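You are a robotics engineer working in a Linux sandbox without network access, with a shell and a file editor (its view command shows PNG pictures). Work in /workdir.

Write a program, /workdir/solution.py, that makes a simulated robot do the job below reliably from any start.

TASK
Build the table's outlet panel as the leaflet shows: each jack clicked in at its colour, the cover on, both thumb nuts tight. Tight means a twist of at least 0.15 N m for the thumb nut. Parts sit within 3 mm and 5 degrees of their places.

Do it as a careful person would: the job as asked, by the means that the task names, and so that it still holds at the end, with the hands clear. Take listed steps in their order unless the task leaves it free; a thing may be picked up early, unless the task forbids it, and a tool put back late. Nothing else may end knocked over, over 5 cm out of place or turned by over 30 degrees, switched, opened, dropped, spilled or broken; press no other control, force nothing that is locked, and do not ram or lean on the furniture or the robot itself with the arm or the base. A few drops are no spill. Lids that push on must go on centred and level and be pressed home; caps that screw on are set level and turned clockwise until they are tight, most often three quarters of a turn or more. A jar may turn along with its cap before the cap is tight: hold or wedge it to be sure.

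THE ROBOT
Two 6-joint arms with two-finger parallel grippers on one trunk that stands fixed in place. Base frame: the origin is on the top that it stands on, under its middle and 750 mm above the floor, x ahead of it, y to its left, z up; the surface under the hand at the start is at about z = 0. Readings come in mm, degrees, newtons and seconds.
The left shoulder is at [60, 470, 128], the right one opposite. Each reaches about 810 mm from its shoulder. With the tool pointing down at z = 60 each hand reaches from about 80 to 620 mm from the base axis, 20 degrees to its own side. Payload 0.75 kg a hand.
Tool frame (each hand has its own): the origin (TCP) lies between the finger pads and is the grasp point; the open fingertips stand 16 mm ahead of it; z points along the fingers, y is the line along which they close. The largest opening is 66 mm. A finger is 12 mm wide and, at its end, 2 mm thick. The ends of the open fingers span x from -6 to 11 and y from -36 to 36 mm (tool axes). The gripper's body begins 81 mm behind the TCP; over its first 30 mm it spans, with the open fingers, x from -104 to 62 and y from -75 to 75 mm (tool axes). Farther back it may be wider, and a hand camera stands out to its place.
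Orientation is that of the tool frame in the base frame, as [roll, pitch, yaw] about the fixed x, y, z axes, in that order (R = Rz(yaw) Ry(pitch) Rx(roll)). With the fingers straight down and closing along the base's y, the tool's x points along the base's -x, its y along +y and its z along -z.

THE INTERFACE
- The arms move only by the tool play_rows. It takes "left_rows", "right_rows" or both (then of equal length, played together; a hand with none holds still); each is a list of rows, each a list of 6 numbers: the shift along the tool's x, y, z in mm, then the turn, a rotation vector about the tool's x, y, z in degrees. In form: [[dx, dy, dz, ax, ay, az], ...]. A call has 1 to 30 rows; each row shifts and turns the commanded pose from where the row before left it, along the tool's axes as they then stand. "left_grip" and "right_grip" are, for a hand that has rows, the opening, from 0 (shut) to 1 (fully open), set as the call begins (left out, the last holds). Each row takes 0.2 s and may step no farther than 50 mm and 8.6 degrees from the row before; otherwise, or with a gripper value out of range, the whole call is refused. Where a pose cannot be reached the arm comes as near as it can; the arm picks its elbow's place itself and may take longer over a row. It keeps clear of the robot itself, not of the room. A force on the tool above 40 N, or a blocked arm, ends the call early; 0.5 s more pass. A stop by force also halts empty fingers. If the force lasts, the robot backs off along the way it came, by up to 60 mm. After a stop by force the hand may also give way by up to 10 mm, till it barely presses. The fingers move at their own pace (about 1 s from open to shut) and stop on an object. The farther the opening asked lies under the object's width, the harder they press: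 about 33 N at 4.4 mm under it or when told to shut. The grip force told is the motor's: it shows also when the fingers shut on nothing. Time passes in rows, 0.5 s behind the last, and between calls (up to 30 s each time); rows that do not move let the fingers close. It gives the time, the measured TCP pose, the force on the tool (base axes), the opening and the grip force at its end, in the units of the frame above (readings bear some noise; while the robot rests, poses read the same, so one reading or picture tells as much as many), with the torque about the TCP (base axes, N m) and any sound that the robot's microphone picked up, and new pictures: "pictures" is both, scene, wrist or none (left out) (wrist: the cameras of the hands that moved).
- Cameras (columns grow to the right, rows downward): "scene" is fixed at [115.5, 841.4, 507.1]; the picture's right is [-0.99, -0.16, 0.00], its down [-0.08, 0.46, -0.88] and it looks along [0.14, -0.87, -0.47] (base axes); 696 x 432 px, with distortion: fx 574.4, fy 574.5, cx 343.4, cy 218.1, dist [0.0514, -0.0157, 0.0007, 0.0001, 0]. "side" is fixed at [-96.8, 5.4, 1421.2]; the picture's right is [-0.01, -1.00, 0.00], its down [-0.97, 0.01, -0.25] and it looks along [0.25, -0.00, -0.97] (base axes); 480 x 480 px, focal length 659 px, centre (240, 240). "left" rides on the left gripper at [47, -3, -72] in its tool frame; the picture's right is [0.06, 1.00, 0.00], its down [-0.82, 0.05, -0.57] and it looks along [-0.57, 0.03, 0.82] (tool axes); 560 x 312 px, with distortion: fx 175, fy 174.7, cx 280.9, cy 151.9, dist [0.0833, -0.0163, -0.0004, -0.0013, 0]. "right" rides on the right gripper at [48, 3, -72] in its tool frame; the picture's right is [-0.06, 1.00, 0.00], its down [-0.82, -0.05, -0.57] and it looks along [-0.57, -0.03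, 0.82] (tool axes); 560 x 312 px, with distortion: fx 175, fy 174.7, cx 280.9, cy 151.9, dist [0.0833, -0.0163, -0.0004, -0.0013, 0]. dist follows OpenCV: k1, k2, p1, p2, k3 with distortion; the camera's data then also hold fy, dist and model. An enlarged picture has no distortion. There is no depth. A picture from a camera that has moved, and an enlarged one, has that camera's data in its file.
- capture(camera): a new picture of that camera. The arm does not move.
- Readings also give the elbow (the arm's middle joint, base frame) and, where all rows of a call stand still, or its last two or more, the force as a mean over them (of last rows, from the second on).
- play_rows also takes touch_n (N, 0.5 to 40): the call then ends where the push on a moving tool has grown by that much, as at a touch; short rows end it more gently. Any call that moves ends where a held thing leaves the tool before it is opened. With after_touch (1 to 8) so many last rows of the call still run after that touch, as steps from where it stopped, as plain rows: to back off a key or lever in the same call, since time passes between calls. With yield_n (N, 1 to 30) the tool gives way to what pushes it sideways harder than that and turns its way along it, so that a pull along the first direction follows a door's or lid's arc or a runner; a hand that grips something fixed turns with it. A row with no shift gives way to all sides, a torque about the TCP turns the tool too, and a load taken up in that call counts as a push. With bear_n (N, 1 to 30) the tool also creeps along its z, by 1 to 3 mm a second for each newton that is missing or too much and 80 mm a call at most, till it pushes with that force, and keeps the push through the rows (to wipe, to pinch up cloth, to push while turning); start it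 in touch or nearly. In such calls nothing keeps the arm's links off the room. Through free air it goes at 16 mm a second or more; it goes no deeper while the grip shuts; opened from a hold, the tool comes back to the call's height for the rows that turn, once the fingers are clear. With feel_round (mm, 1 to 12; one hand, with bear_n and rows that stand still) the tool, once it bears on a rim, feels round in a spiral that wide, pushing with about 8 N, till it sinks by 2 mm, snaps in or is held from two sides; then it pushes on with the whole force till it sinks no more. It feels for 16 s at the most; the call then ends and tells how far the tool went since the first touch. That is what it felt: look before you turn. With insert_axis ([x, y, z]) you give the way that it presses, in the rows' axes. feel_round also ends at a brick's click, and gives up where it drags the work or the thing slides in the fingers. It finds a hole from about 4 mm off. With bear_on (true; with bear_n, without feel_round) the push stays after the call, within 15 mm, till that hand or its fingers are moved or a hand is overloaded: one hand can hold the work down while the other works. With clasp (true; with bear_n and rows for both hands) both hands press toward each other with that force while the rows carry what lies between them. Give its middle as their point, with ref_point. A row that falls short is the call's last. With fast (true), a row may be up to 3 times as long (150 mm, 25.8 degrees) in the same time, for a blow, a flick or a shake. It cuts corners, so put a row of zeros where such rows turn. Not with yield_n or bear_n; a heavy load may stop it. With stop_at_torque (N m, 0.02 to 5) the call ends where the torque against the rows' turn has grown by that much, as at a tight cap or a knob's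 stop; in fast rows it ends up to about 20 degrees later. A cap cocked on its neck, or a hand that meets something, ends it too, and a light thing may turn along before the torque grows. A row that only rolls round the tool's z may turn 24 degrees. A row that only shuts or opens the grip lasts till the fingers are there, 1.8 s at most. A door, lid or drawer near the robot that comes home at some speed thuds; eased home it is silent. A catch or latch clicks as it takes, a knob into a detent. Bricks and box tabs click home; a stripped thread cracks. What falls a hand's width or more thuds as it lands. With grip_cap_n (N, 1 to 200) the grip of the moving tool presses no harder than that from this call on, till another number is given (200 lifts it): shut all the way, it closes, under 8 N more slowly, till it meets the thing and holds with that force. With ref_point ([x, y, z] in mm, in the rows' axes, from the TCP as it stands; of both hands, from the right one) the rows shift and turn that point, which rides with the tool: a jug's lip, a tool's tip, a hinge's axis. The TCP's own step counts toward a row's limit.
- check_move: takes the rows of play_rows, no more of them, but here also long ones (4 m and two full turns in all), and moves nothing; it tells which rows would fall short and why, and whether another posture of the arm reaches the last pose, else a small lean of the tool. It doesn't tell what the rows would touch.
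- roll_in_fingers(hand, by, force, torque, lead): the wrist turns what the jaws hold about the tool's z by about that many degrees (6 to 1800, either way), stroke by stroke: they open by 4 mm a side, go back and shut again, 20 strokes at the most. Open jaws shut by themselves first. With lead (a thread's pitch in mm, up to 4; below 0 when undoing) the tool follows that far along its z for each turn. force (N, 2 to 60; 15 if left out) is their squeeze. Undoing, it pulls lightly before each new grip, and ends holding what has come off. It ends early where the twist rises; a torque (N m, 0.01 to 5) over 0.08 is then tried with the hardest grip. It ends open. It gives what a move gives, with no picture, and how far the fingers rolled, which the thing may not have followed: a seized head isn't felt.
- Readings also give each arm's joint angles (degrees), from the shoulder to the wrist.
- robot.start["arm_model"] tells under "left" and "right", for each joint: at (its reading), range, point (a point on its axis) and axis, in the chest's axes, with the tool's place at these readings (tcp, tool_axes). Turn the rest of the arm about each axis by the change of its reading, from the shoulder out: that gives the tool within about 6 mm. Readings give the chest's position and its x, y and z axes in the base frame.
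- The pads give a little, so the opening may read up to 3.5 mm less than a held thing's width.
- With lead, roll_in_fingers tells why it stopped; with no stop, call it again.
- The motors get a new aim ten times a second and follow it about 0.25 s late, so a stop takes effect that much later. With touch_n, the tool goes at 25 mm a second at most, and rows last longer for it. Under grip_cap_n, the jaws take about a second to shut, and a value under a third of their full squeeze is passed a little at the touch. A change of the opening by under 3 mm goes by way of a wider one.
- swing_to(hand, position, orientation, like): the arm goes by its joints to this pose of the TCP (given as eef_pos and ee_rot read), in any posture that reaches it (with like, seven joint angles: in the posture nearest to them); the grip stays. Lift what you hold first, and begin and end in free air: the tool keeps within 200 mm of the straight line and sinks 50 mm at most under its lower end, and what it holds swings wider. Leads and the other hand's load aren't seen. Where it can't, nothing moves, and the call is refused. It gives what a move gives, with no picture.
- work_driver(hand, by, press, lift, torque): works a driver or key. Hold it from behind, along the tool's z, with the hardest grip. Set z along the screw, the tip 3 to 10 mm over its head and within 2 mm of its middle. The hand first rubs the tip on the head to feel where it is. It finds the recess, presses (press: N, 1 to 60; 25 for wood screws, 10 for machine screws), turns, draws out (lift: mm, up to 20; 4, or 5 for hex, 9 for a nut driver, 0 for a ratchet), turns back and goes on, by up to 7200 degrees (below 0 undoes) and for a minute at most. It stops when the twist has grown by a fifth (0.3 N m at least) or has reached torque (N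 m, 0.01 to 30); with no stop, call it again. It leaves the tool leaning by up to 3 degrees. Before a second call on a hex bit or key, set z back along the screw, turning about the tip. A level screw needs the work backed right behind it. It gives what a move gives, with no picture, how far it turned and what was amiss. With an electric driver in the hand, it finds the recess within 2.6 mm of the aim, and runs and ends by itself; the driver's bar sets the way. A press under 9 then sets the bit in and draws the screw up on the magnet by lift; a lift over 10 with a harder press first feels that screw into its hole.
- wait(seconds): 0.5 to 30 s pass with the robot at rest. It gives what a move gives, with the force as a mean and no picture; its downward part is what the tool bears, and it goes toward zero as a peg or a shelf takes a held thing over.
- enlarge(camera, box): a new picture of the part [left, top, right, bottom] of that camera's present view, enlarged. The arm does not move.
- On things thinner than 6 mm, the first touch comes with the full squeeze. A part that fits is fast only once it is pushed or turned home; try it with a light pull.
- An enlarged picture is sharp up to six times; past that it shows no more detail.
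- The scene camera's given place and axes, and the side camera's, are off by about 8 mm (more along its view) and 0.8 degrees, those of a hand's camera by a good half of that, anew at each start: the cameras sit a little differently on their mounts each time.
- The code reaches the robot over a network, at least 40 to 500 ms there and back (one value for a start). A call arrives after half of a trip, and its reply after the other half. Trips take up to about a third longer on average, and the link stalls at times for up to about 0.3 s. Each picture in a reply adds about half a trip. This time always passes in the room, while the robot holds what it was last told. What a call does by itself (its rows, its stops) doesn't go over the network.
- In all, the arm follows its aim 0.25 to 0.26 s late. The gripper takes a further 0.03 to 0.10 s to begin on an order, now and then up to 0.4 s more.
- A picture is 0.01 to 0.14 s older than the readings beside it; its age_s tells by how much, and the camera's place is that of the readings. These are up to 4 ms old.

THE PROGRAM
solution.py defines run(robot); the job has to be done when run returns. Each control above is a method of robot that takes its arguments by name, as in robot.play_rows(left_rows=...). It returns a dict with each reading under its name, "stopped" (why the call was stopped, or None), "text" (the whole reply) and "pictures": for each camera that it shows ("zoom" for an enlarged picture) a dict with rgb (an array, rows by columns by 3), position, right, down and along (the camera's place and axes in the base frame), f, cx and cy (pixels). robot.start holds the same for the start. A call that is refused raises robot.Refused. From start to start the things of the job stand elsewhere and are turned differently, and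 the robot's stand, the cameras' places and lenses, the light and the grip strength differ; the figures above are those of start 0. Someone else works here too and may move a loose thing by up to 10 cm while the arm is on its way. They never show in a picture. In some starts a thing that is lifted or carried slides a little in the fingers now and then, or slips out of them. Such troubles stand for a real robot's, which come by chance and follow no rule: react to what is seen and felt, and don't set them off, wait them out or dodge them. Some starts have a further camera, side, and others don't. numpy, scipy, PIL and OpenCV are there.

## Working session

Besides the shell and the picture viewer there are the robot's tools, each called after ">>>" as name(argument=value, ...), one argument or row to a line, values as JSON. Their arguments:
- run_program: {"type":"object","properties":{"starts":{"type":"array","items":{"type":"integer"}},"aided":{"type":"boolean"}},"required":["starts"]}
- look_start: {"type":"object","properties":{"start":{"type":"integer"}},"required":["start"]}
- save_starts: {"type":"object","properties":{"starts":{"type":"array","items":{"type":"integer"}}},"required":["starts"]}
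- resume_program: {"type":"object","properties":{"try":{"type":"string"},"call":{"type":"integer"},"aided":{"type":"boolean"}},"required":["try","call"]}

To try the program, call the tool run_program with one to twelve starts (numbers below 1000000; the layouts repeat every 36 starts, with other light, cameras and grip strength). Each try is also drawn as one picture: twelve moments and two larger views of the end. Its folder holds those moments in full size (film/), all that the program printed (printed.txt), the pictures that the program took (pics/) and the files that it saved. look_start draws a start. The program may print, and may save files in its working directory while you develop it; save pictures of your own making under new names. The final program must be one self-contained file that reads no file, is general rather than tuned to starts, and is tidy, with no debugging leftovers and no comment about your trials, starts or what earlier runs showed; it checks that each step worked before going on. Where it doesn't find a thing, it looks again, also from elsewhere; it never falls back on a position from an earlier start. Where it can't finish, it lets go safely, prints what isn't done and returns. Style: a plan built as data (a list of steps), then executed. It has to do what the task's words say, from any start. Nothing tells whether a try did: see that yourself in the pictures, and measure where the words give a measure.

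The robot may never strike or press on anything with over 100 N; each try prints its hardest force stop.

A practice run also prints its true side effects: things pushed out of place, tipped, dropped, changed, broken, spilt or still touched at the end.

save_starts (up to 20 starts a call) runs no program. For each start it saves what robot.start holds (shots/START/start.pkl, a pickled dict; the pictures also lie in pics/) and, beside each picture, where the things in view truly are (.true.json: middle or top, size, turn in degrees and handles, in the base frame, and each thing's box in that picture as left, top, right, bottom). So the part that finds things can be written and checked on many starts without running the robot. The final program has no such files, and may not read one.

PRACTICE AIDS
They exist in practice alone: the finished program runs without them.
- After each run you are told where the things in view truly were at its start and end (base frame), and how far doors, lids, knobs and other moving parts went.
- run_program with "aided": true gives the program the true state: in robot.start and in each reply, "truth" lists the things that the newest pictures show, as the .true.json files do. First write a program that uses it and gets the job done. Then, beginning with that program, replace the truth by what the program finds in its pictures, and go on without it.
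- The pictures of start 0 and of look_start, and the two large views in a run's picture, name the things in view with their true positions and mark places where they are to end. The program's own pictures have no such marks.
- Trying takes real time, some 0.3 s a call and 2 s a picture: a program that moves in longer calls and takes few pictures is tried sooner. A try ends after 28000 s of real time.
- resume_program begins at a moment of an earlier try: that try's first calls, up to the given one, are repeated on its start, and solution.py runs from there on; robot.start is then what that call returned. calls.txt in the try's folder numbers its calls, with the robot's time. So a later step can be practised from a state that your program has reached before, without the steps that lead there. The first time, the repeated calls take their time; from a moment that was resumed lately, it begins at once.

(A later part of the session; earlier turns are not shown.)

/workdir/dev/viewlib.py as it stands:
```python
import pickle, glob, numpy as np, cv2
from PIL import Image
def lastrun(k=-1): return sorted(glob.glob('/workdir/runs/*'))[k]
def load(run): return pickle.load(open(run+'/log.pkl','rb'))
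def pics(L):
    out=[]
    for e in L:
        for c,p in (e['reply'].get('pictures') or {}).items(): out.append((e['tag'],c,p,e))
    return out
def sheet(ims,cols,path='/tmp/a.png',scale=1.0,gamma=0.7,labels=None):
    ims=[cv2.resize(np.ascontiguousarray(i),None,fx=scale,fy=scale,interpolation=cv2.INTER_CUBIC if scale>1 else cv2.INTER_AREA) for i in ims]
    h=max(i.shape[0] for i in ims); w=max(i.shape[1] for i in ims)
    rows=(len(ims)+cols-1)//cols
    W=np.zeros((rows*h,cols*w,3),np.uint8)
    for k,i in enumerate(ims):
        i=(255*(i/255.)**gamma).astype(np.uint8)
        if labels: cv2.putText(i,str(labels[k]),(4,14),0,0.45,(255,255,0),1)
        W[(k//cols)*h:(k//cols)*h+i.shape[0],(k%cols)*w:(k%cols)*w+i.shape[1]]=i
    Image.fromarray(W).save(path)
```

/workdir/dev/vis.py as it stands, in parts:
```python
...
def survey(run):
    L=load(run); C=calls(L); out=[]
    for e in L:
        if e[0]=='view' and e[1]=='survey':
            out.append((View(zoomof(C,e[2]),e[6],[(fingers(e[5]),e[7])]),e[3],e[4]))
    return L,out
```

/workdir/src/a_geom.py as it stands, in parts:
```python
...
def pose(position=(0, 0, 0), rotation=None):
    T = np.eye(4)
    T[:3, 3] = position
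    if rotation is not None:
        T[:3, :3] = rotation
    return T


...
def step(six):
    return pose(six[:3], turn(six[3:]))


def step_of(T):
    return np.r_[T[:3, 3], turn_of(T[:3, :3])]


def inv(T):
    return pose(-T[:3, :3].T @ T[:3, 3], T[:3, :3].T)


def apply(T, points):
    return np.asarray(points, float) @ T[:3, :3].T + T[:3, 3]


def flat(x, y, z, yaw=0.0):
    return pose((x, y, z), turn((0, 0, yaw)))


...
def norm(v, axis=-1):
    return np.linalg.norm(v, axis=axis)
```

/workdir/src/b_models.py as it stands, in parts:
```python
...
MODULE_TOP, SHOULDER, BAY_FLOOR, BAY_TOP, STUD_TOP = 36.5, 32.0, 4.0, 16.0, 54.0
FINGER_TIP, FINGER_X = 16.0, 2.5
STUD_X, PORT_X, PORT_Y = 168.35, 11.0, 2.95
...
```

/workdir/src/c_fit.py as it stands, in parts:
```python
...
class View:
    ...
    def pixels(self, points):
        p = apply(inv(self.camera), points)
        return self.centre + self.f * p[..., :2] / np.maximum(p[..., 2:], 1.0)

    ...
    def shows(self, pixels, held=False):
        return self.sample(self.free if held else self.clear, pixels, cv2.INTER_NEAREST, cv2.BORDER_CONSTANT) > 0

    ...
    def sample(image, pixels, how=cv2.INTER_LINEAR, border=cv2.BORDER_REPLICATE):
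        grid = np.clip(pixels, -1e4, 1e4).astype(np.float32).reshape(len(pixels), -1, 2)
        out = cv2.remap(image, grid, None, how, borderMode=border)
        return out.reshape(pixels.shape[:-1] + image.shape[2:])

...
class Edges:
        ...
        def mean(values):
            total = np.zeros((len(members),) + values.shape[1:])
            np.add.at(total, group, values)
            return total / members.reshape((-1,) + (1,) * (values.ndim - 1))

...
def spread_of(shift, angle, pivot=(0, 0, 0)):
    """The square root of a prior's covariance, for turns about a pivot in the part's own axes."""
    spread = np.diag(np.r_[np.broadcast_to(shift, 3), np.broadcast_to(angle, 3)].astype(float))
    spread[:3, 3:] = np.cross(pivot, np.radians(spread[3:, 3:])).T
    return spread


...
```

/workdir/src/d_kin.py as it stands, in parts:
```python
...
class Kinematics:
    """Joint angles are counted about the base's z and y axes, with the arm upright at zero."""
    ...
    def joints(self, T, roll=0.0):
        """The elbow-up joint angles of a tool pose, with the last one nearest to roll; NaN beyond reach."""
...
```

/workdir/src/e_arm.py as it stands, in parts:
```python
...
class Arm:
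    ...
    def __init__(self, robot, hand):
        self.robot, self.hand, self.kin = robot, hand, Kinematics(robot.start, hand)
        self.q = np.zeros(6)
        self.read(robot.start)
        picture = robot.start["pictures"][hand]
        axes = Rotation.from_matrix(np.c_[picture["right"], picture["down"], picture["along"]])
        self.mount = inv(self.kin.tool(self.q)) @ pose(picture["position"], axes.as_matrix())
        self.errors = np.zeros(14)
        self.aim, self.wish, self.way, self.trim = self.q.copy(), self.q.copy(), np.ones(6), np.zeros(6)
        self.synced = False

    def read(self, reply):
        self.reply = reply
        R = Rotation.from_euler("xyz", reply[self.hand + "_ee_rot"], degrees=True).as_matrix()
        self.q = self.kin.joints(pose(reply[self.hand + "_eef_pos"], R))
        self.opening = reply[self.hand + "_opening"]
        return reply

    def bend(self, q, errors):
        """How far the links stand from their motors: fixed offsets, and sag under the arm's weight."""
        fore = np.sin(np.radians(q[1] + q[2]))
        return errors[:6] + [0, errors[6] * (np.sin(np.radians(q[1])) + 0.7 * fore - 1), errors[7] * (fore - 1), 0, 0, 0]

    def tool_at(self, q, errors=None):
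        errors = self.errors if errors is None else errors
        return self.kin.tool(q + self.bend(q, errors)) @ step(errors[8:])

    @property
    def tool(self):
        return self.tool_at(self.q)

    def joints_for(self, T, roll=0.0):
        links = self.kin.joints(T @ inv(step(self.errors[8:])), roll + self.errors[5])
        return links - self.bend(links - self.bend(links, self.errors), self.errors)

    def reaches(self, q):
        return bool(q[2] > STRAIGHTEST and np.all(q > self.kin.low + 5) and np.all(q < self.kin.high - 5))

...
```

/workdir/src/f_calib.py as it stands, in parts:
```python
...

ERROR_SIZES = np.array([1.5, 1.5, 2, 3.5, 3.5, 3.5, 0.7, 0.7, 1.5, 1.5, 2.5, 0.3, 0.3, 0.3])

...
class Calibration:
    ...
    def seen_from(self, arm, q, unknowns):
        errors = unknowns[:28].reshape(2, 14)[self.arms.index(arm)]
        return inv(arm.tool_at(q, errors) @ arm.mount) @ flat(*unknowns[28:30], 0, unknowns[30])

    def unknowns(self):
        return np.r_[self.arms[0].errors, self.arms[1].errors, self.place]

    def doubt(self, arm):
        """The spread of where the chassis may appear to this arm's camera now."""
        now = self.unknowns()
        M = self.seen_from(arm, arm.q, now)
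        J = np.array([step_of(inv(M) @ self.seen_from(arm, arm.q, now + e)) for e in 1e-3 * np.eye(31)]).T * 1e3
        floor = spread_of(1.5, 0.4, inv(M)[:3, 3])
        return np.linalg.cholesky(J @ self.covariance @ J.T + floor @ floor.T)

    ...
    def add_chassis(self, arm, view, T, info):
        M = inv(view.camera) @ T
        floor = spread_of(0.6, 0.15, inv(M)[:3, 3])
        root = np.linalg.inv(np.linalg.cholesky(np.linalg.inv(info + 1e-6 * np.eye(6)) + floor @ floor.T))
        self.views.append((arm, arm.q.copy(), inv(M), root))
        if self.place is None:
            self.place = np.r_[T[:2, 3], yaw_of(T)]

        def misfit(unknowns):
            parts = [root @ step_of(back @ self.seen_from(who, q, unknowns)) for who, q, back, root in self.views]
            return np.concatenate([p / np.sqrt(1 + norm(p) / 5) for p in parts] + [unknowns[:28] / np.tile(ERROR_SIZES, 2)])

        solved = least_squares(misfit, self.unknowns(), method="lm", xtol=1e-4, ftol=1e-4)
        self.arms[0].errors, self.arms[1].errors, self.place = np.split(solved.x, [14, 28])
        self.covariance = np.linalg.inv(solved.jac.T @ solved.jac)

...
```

```bash
cd /workdir/dev; cat > t14.py <<'E'
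from vis import *
import copy
st=pickle.load(open('/workdir/shots/0/start.pkl','rb'))
K={h:Kinematics(st,h) for h in('left','right')}
D=[]
for s in (0,3,4,9,11,16):
    cal,obs=pickle.load(open(f'/tmp/obs{s}.pkl','rb'))
    for i,h in enumerate(('left','right')): D.append((s,h,cal[i],[o for o in obs if o[0]==h]))
def tool(h,q,e,g):
    k=copy.copy(K[h]); k.upper=k.upper+[e.get('ux',0),e.get('uz',0)]; k.fore+=e.get('fore',0); k.shoulder=k.shoulder+[e.get('bx',0),e.get('by',0),e.get('bz',0)]
    f=np.sin(np.radians(q[1]+q[2])); u=np.sin(np.radians(q[1]+11))
    d=np.array([e.get('j%d'%j,0) for j in range(1,7)]); d[1]+=e.get('s2',0)*(u+.7*f-1); d[2]+=e.get('s3',0)*(f-1)
    d+=np.array([e.get('g%d'%j,0) for j in range(1,7)])*np.radians(q-[0,20,80,0,80,0])
    T=k.tool(q+d)@step([e.get(x,0) for x in('tx','ty','tz','rx','ry','rz')])
    B=pose(k.shoulder)@step([0,0,0,e.get('brx',0),e.get('bry',0),0])@pose(-k.shoulder)
    return B@T
def run(names,show=False):
    out=[];R=[];W=[]
    for s,h,cal,obs in D:
        def res(p,raw=False):
            e=dict(zip(names,p)); o=[];rw=[]
            for _,q,n,T,M,root in obs:
                cam=tool(h,q,e,None)@cal[1]
                x=step_of(inv(M)@inv(cam)@T); r=root@x; o.append(r/np.sqrt(1+norm(r)/5))
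                if raw: 
                    piv=apply(inv(M),[0,0,0]) ; rw.append((n,q,x,norm(r)))
            return rw if raw else np.r_[np.concatenate(o),np.array(p)/5]
        r=least_squares(res,np.zeros(len(names)),method='lm',xtol=1e-4,ftol=1e-4); out.append(r.x); W.append(2*r.cost/len(obs))
        if show: print(s,h,r.x)
        R+=res(r.x,True)
    out=np.array(out); print('chi %.2f'%np.mean(W),' '.join('%s=%.1f(%.1f)'%(n,m,sd) for n,m,sd in zip(names,out.mean(0),out.std(0))))
    print('   cal',np.array([r[2] for r in R if r[0]=='cal']).std(0),'parts',np.median(abs(np.array([r[2] for r in R if r[0] not in('cal','chassis')])),0))
J6=['j%d'%j for j in range(1,7)]
if __name__=='__main__':
  run(J6); run(J6+['tx','ty','tz','rx','ry']); run(J6+['tx','ty','tz','rx','ry','s2','s3'])
  run(J6+['tx','ty','tz','rx','ry','s2','s3','bx','by','bz','brx','bry']); run(J6+['tx','ty','tz','rx','ry','s2','s3','uz','fore']);run(J6+['tx','ty','tz','rx','ry']+['g%d'%j for j in range(1,7)])
E
time python3 t14.py
```

```text
chi 5.91 j1=0.1(1.2) j2=-0.2(0.6) j3=1.0(0.8) j4=-0.0(2.5) j5=-1.5(1.1) j6=-0.2(2.2)
   cal [1.27 1.31 0.79 0.33 0.31 0.14] parts [1.36 1.18 2.01 0.26 0.2  0.19]
chi 3.77 j1=0.1(1.1) j2=-0.4(0.5) j3=0.8(0.7) j4=-0.0(2.4) j5=-1.4(0.9) j6=-0.1(2.1) tx=1.1(0.2) ty=-0.2(0.6) tz=2.4(1.2) rx=0.0(0.3) ry=0.2(0.2)
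   cal [0.46 0.68 0.58 0.24 0.17 0.1 ] parts [0.98 1.03 2.13 0.12 0.13 0.22]
chi 3.52 j1=0.1(1.1) j2=-0.6(0.6) j3=0.8(0.7) j4=-0.0(2.4) j5=-1.4(1.0) j6=-0.1(2.1) tx=1.0(0.1) ty=-0.2(0.6) tz=2.8(1.2) rx=0.0(0.4) ry=0.2(0.2) s2=0.4(0.4) s3=-0.6(1.6)
   cal [0.48 0.67 0.42 0.25 0.15 0.11] parts [1.1  0.97 1.76 0.16 0.14 0.22]
chi 1.27 j1=0.0(0.7) j2=-0.2(0.6) j3=0.1(0.3) j4=0.0(2.2) j5=-1.1(0.9) j6=-0.2(1.8) tx=1.0(0.1) ty=-0.0(0.2) tz=1.0(0.5) rx=0.0(0.3) ry=0.2(0.2) s2=0.2(0.2) s3=0.2(0.7) bx=-3.9(2.8) by=-0.1(1.9) bz=-2.4(1.4) brx=-0.1(0.3) bry=-0.2(0.4)
   cal [0.27 0.28 0.35 0.15 0.09 0.05] parts [0.4  0.48 1.34 0.14 0.12 0.2 ]
chi 3.34 j1=0.1(1.1) j2=-0.6(0.5) j3=0.8(0.5) j4=-0.0(2.4) j5=-1.4(0.9) j6=-0.1(2.1) tx=1.0(0.1) ty=-0.2(0.6) tz=2.4(1.3) rx=-0.0(0.4) ry=0.2(0.2) s2=0.6(0.3) s3=-0.4(1.6) uz=-0.6(1.7) fore=0.4(1.2)
   cal [0.48 0.64 0.4  0.26 0.13 0.1 ] parts [1.02 0.89 1.78 0.16 0.15 0.22]
chi 2.95 j1=0.0(1.1) j2=-0.4(0.6) j3=0.9(0.6) j4=-0.1(2.3) j5=-1.6(0.9) j6=-0.1(2.1) tx=1.1(0.1) ty=-0.2(0.5) tz=1.9(1.4) rx=-0.0(0.3) ry=0.2(0.2) g1=0.1(0.3) g2=0.5(0.3) g3=0.1(0.2) g4=-0.7(0.4) g5=0.3(0.3) g6=0.0(0.0)
   cal [0.45 0.57 0.48 0.22 0.17 0.1 ] parts [0.94 0.8  1.58 0.18 0.16 0.19]
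real	1m4.843s
user	1m4.902s
sys	0m0.112s
```

```bash
cd /workdir/dev; python3 - <<'E'
from t14 import *
n=J6[:1]+J6[2:]+['tx','tz','ry','bx','by','bz','brx','bry','j2']; print(n); run(n,True)
for s in (0,3,4,9,11,16):
    x=pickle.load(open(f'/workdir/shots/{s}/start.pkl','rb')); print(x['chest position'],x['chest axes'],Kinematics(x,'left').shoulder)
E
```

```text
['j1', 'j3', 'j4', 'j5', 'j6', 'tx', 'tz', 'ry', 'bx', 'by', 'bz', 'brx', 'bry', 'j2']
0 left [-1.17 -0.26  4.25 -1.74 -1.81  1.19  0.99 -0.03 -7.8  -4.14  0.56  0.21 -0.86  1.1 ]
0 right [-0.29 -0.02  1.31 -1.29  3.75  1.    0.78  0.12 -5.97 -1.22 -5.11 -0.3   0.16 -0.72]
3 left [-0.57  0.54  1.82 -0.86 -2.74  0.99  0.63  0.35 -0.83 -1.3   0.11 -0.03 -0.87  0.73]
3 right [ 1.47  0.13 -4.07 -1.57 -0.54  0.98  1.03 -0.02 -4.69  2.48 -2.14 -0.25 -0.3   0.06]
4 left [ 0.61  0.23 -1.93 -1.4  -0.88  1.03  1.18  0.17 -4.83  1.33 -2.07  0.12 -0.1  -0.38]
4 right [ 0.28  0.24 -0.61 -2.68  0.48  1.1   0.72 -0.14 -8.39 -0.16 -1.64 -0.36 -0.42  0.13]
9 left [ 0.33 -0.46 -0.61 -0.34 -2.74  1.18 -0.42  0.14 -4.33  0.71 -3.08 -0.44 -0.12  0.44]
9 right [ 0.67 -0.12 -2.03  0.97  0.54  1.07  1.69  0.28  2.57  1.69 -2.55 -0.41  0.14 -0.38]
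11 left [-0.53 -0.01  1.63 -0.56  0.47  1.08  1.11  0.03 -2.11 -0.76 -0.41  0.09 -0.71  0.75]
11 right [ 0.04  0.43 -0.59 -1.12  0.16  1.11  1.26  0.35 -3.78  2.29 -2.13 -0.13 -0.39 -0.14]
16 left [-0.97 -0.26  3.04 -1.78 -1.22  1.22  1.11  0.45 -7.5  -2.41 -2.22  0.3  -0.31  0.26]
16 right [ 0.52 -0.1  -2.   -0.82  2.13  1.13  1.25  0.44 -4.56  2.51 -1.76 -0.27 -0.19 -0.03]
chi 1.76 j1=0.0(0.7) j3=0.0(0.3) j4=0.0(2.3) j5=-1.1(0.9) j6=-0.2(1.8) tx=1.1(0.1) tz=0.9(0.5) ry=0.2(0.2) bx=-4.4(3.0) by=0.1(2.0) bz=-1.9(1.4) brx=-0.1(0.2) bry=-0.3(0.3) j2=0.2(0.5)
   cal [0.37 0.52 0.48 0.26 0.16 0.07] parts [0.38 0.46 1.43 0.14 0.12 0.22]
[0.0, 0.0, 127.8] [[1.0, -0.0002, 0.0], [0.0002, 1.0, 0.0], [0.0, 0.0, 1.0]] [ 60. 470. 128.]
[-0.1, 0.0, 128.0] [[1.0, -0.0002, 0.0], [0.0002, 1.0, 0.0], [0.0, 0.0, 1.0]] [ 60. 470. 128.]
[-0.0, -0.1, 128.0] [[1.0, -0.0002, 0.0], [0.0002, 1.0, 0.0], [0.0, 0.0, 1.0]] [ 60. 470. 128.]
[-0.1, -0.0, 127.8] [[1.0, 0.0, 0.0], [0.0, 1.0, 0.0], [0.0, 0.0, 1.0]] [ 60. 470. 128.]
[0.0, -0.0, 127.9] [[1.0, 0.0, 0.0], [0.0, 1.0, 0.0], [0.0, 0.0, 1.0]] [ 60. 470. 128.]
[-0.1, -0.1, 128.0] [[1.0, 0.0, 0.0], [0.0, 1.0, 0.0], [0.0, 0.0, 1.0]] [ 60. 470. 128.]
```

```bash
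cd /workdir; python3 - <<'E'
s=open('src/e_arm.py').read()
a=s.index('    def bend(self'); b=s.index('    @property')
s=s[:a]+'''    def footing(self, errors):
        return pose(self.kin.shoulder) @ step(np.r_[errors[12:], 0]) @ pose(-self.kin.shoulder)

    def tool_at(self, q, errors=None):
        """The errors are six joint offsets, a small move of the tool, and one of the arm's foot."""
        errors = self.errors if errors is None else errors
        return self.footing(errors) @ self.kin.tool(q + errors[:6]) @ step(errors[6:12])

'''+s[b:]
a=s.index('        links = self.kin.joints('); b=s.index('    def reaches')
s=s[:a]+'''        links = inv(self.footing(self.errors)) @ T @ inv(step(self.errors[6:12]))
        return self.kin.joints(links, roll + self.errors[5]) - self.errors[:6]

'''+s[b:]
s=s.replace('np.zeros(14)','np.zeros(17)')
open('src/e_arm.py','w').write(s)
s=open('src/f_calib.py').read()
s=s.replace("[1.5, 1.5, 2, 3.5, 3.5, 3.5, 0.7, 0.7, 1.5, 1.5, 2.5, 0.3, 0.3, 0.3]","[1, 0.6, 0.5, 3, 2, 3, 0.3, 0.3, 1, 0.3, 0.3, 0.1, 4, 3, 2.5, 0.3, 0.4]")
s=s.replace("unknowns[:28].reshape(2, 14)","unknowns[:-3].reshape(2, -1)").replace("flat(*unknowns[28:30], 0, unknowns[30])","flat(*unknowns[-3:-1], 0, unknowns[-1])").replace("np.eye(31)","np.eye(len(now))").replace("unknowns[:28] /","unknowns[:-3] /").replace("[14, 28]","[len(ERROR_SIZES), -3]")
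s=s.replace("spread_of(0.6, 0.15,","spread_of(0.4, 0.12,")
open('src/f_calib.py','w').write(s)
s=open('src/b_models.py').read()
s=s.replace("FINGER_TIP, FINGER_X = 16.0, 2.5","FINGER_TIP, FINGER_X = 16.0, 3.5")
open('src/b_models.py','w').write(s)
E
cd dev; python3 - <<'E'
from vis import *
L,V=survey('/workdir/runs/010_start11')
sheet([v.rgb[:270] for v,h,q in V[1:]],3,gamma=.8,labels=list(range(1,22)))
E
```

```text
(no output)
```

View /tmp/a.png

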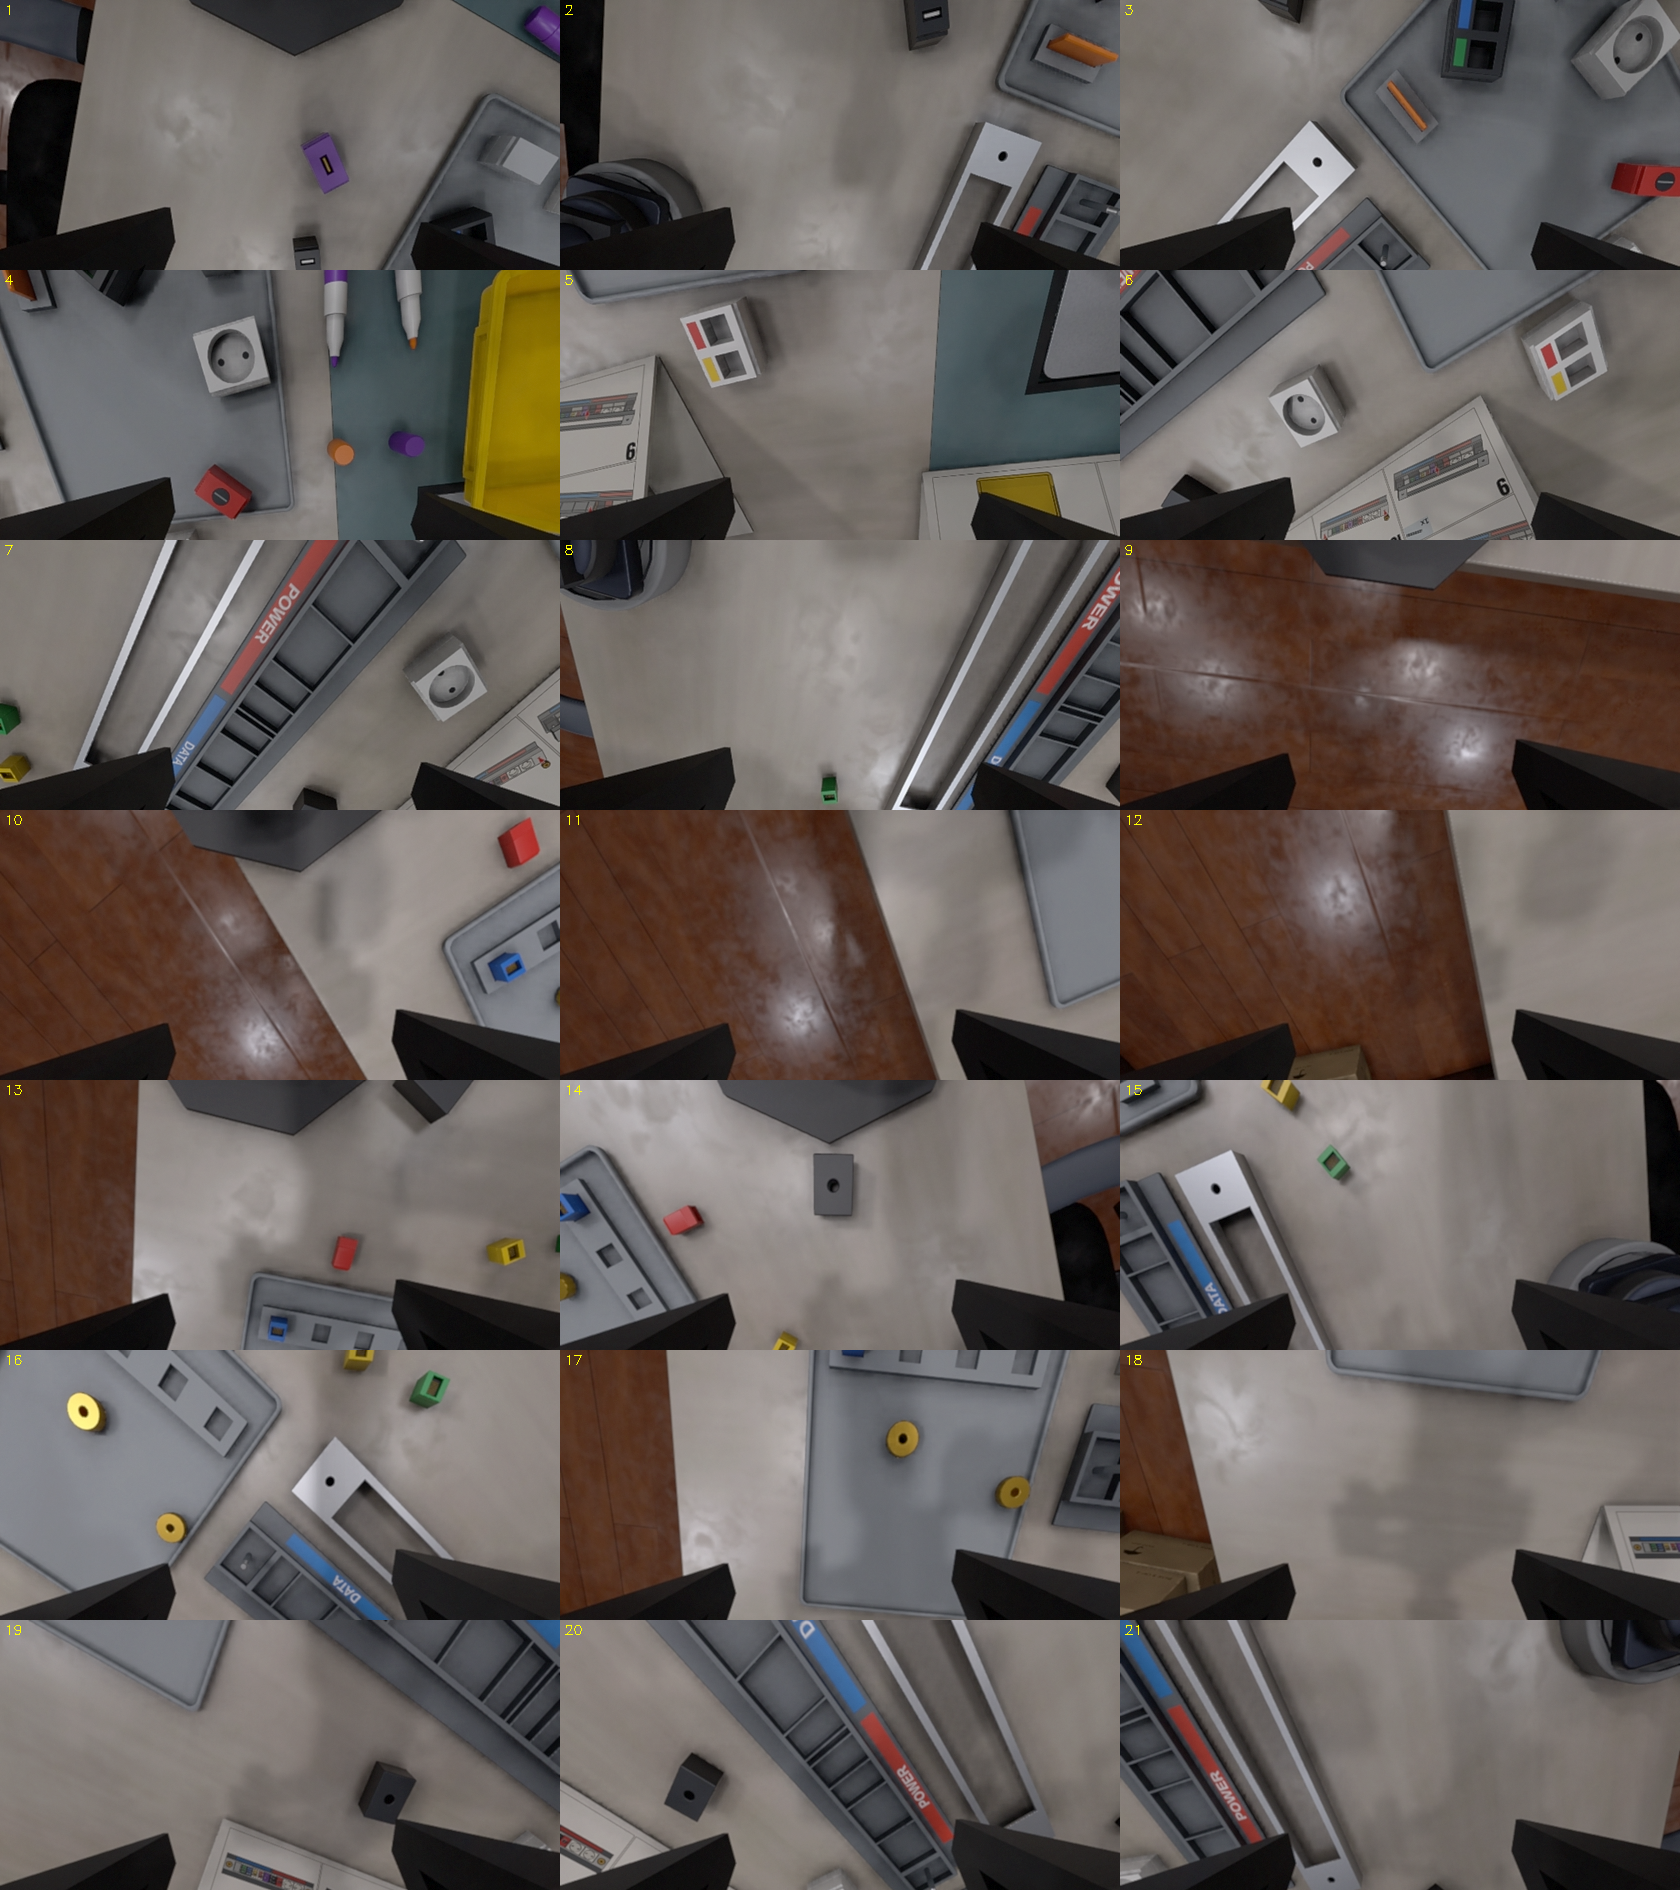

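```bash
cd /workdir/dev; cat > t15.py <<'E'
from vis import *
def mosaic(V,z=0,sc=.6):
    xs=np.arange(720,-80,-1/sc); ys=np.arange(560,-700,-1/sc); P=np.stack(np.broadcast_arrays(xs[:,None],ys[None],z),-1).astype(float)
    best=np.full(P.shape[:2],1e9); img=np.zeros(P.shape[:2]+(3,),np.uint8)
    for v,h,q in V:
        uv=v.pixels(P); d=norm(P[...,:2]-v.camera[:2,3]); m=v.shows(uv)&(d<best)
        img[m]=v.sample(v.rgb,uv)[m]; best[m]=d[m]
    for x in range(0,701,100): img[int((720-x)*sc),::4]=(0,255,0)
    for y in range(-600,501,100): img[::4,int((560-y)*sc)]=(0,255,0)
    return img
if __name__=='__main__': sheet([mosaic(survey(r)[1]) for r in ['/workdir/runs/010_start%d'%s for s in(0,4,9,16)]],2,gamma=.8)
E
python3 t15.py
```

```text
(no output)
```

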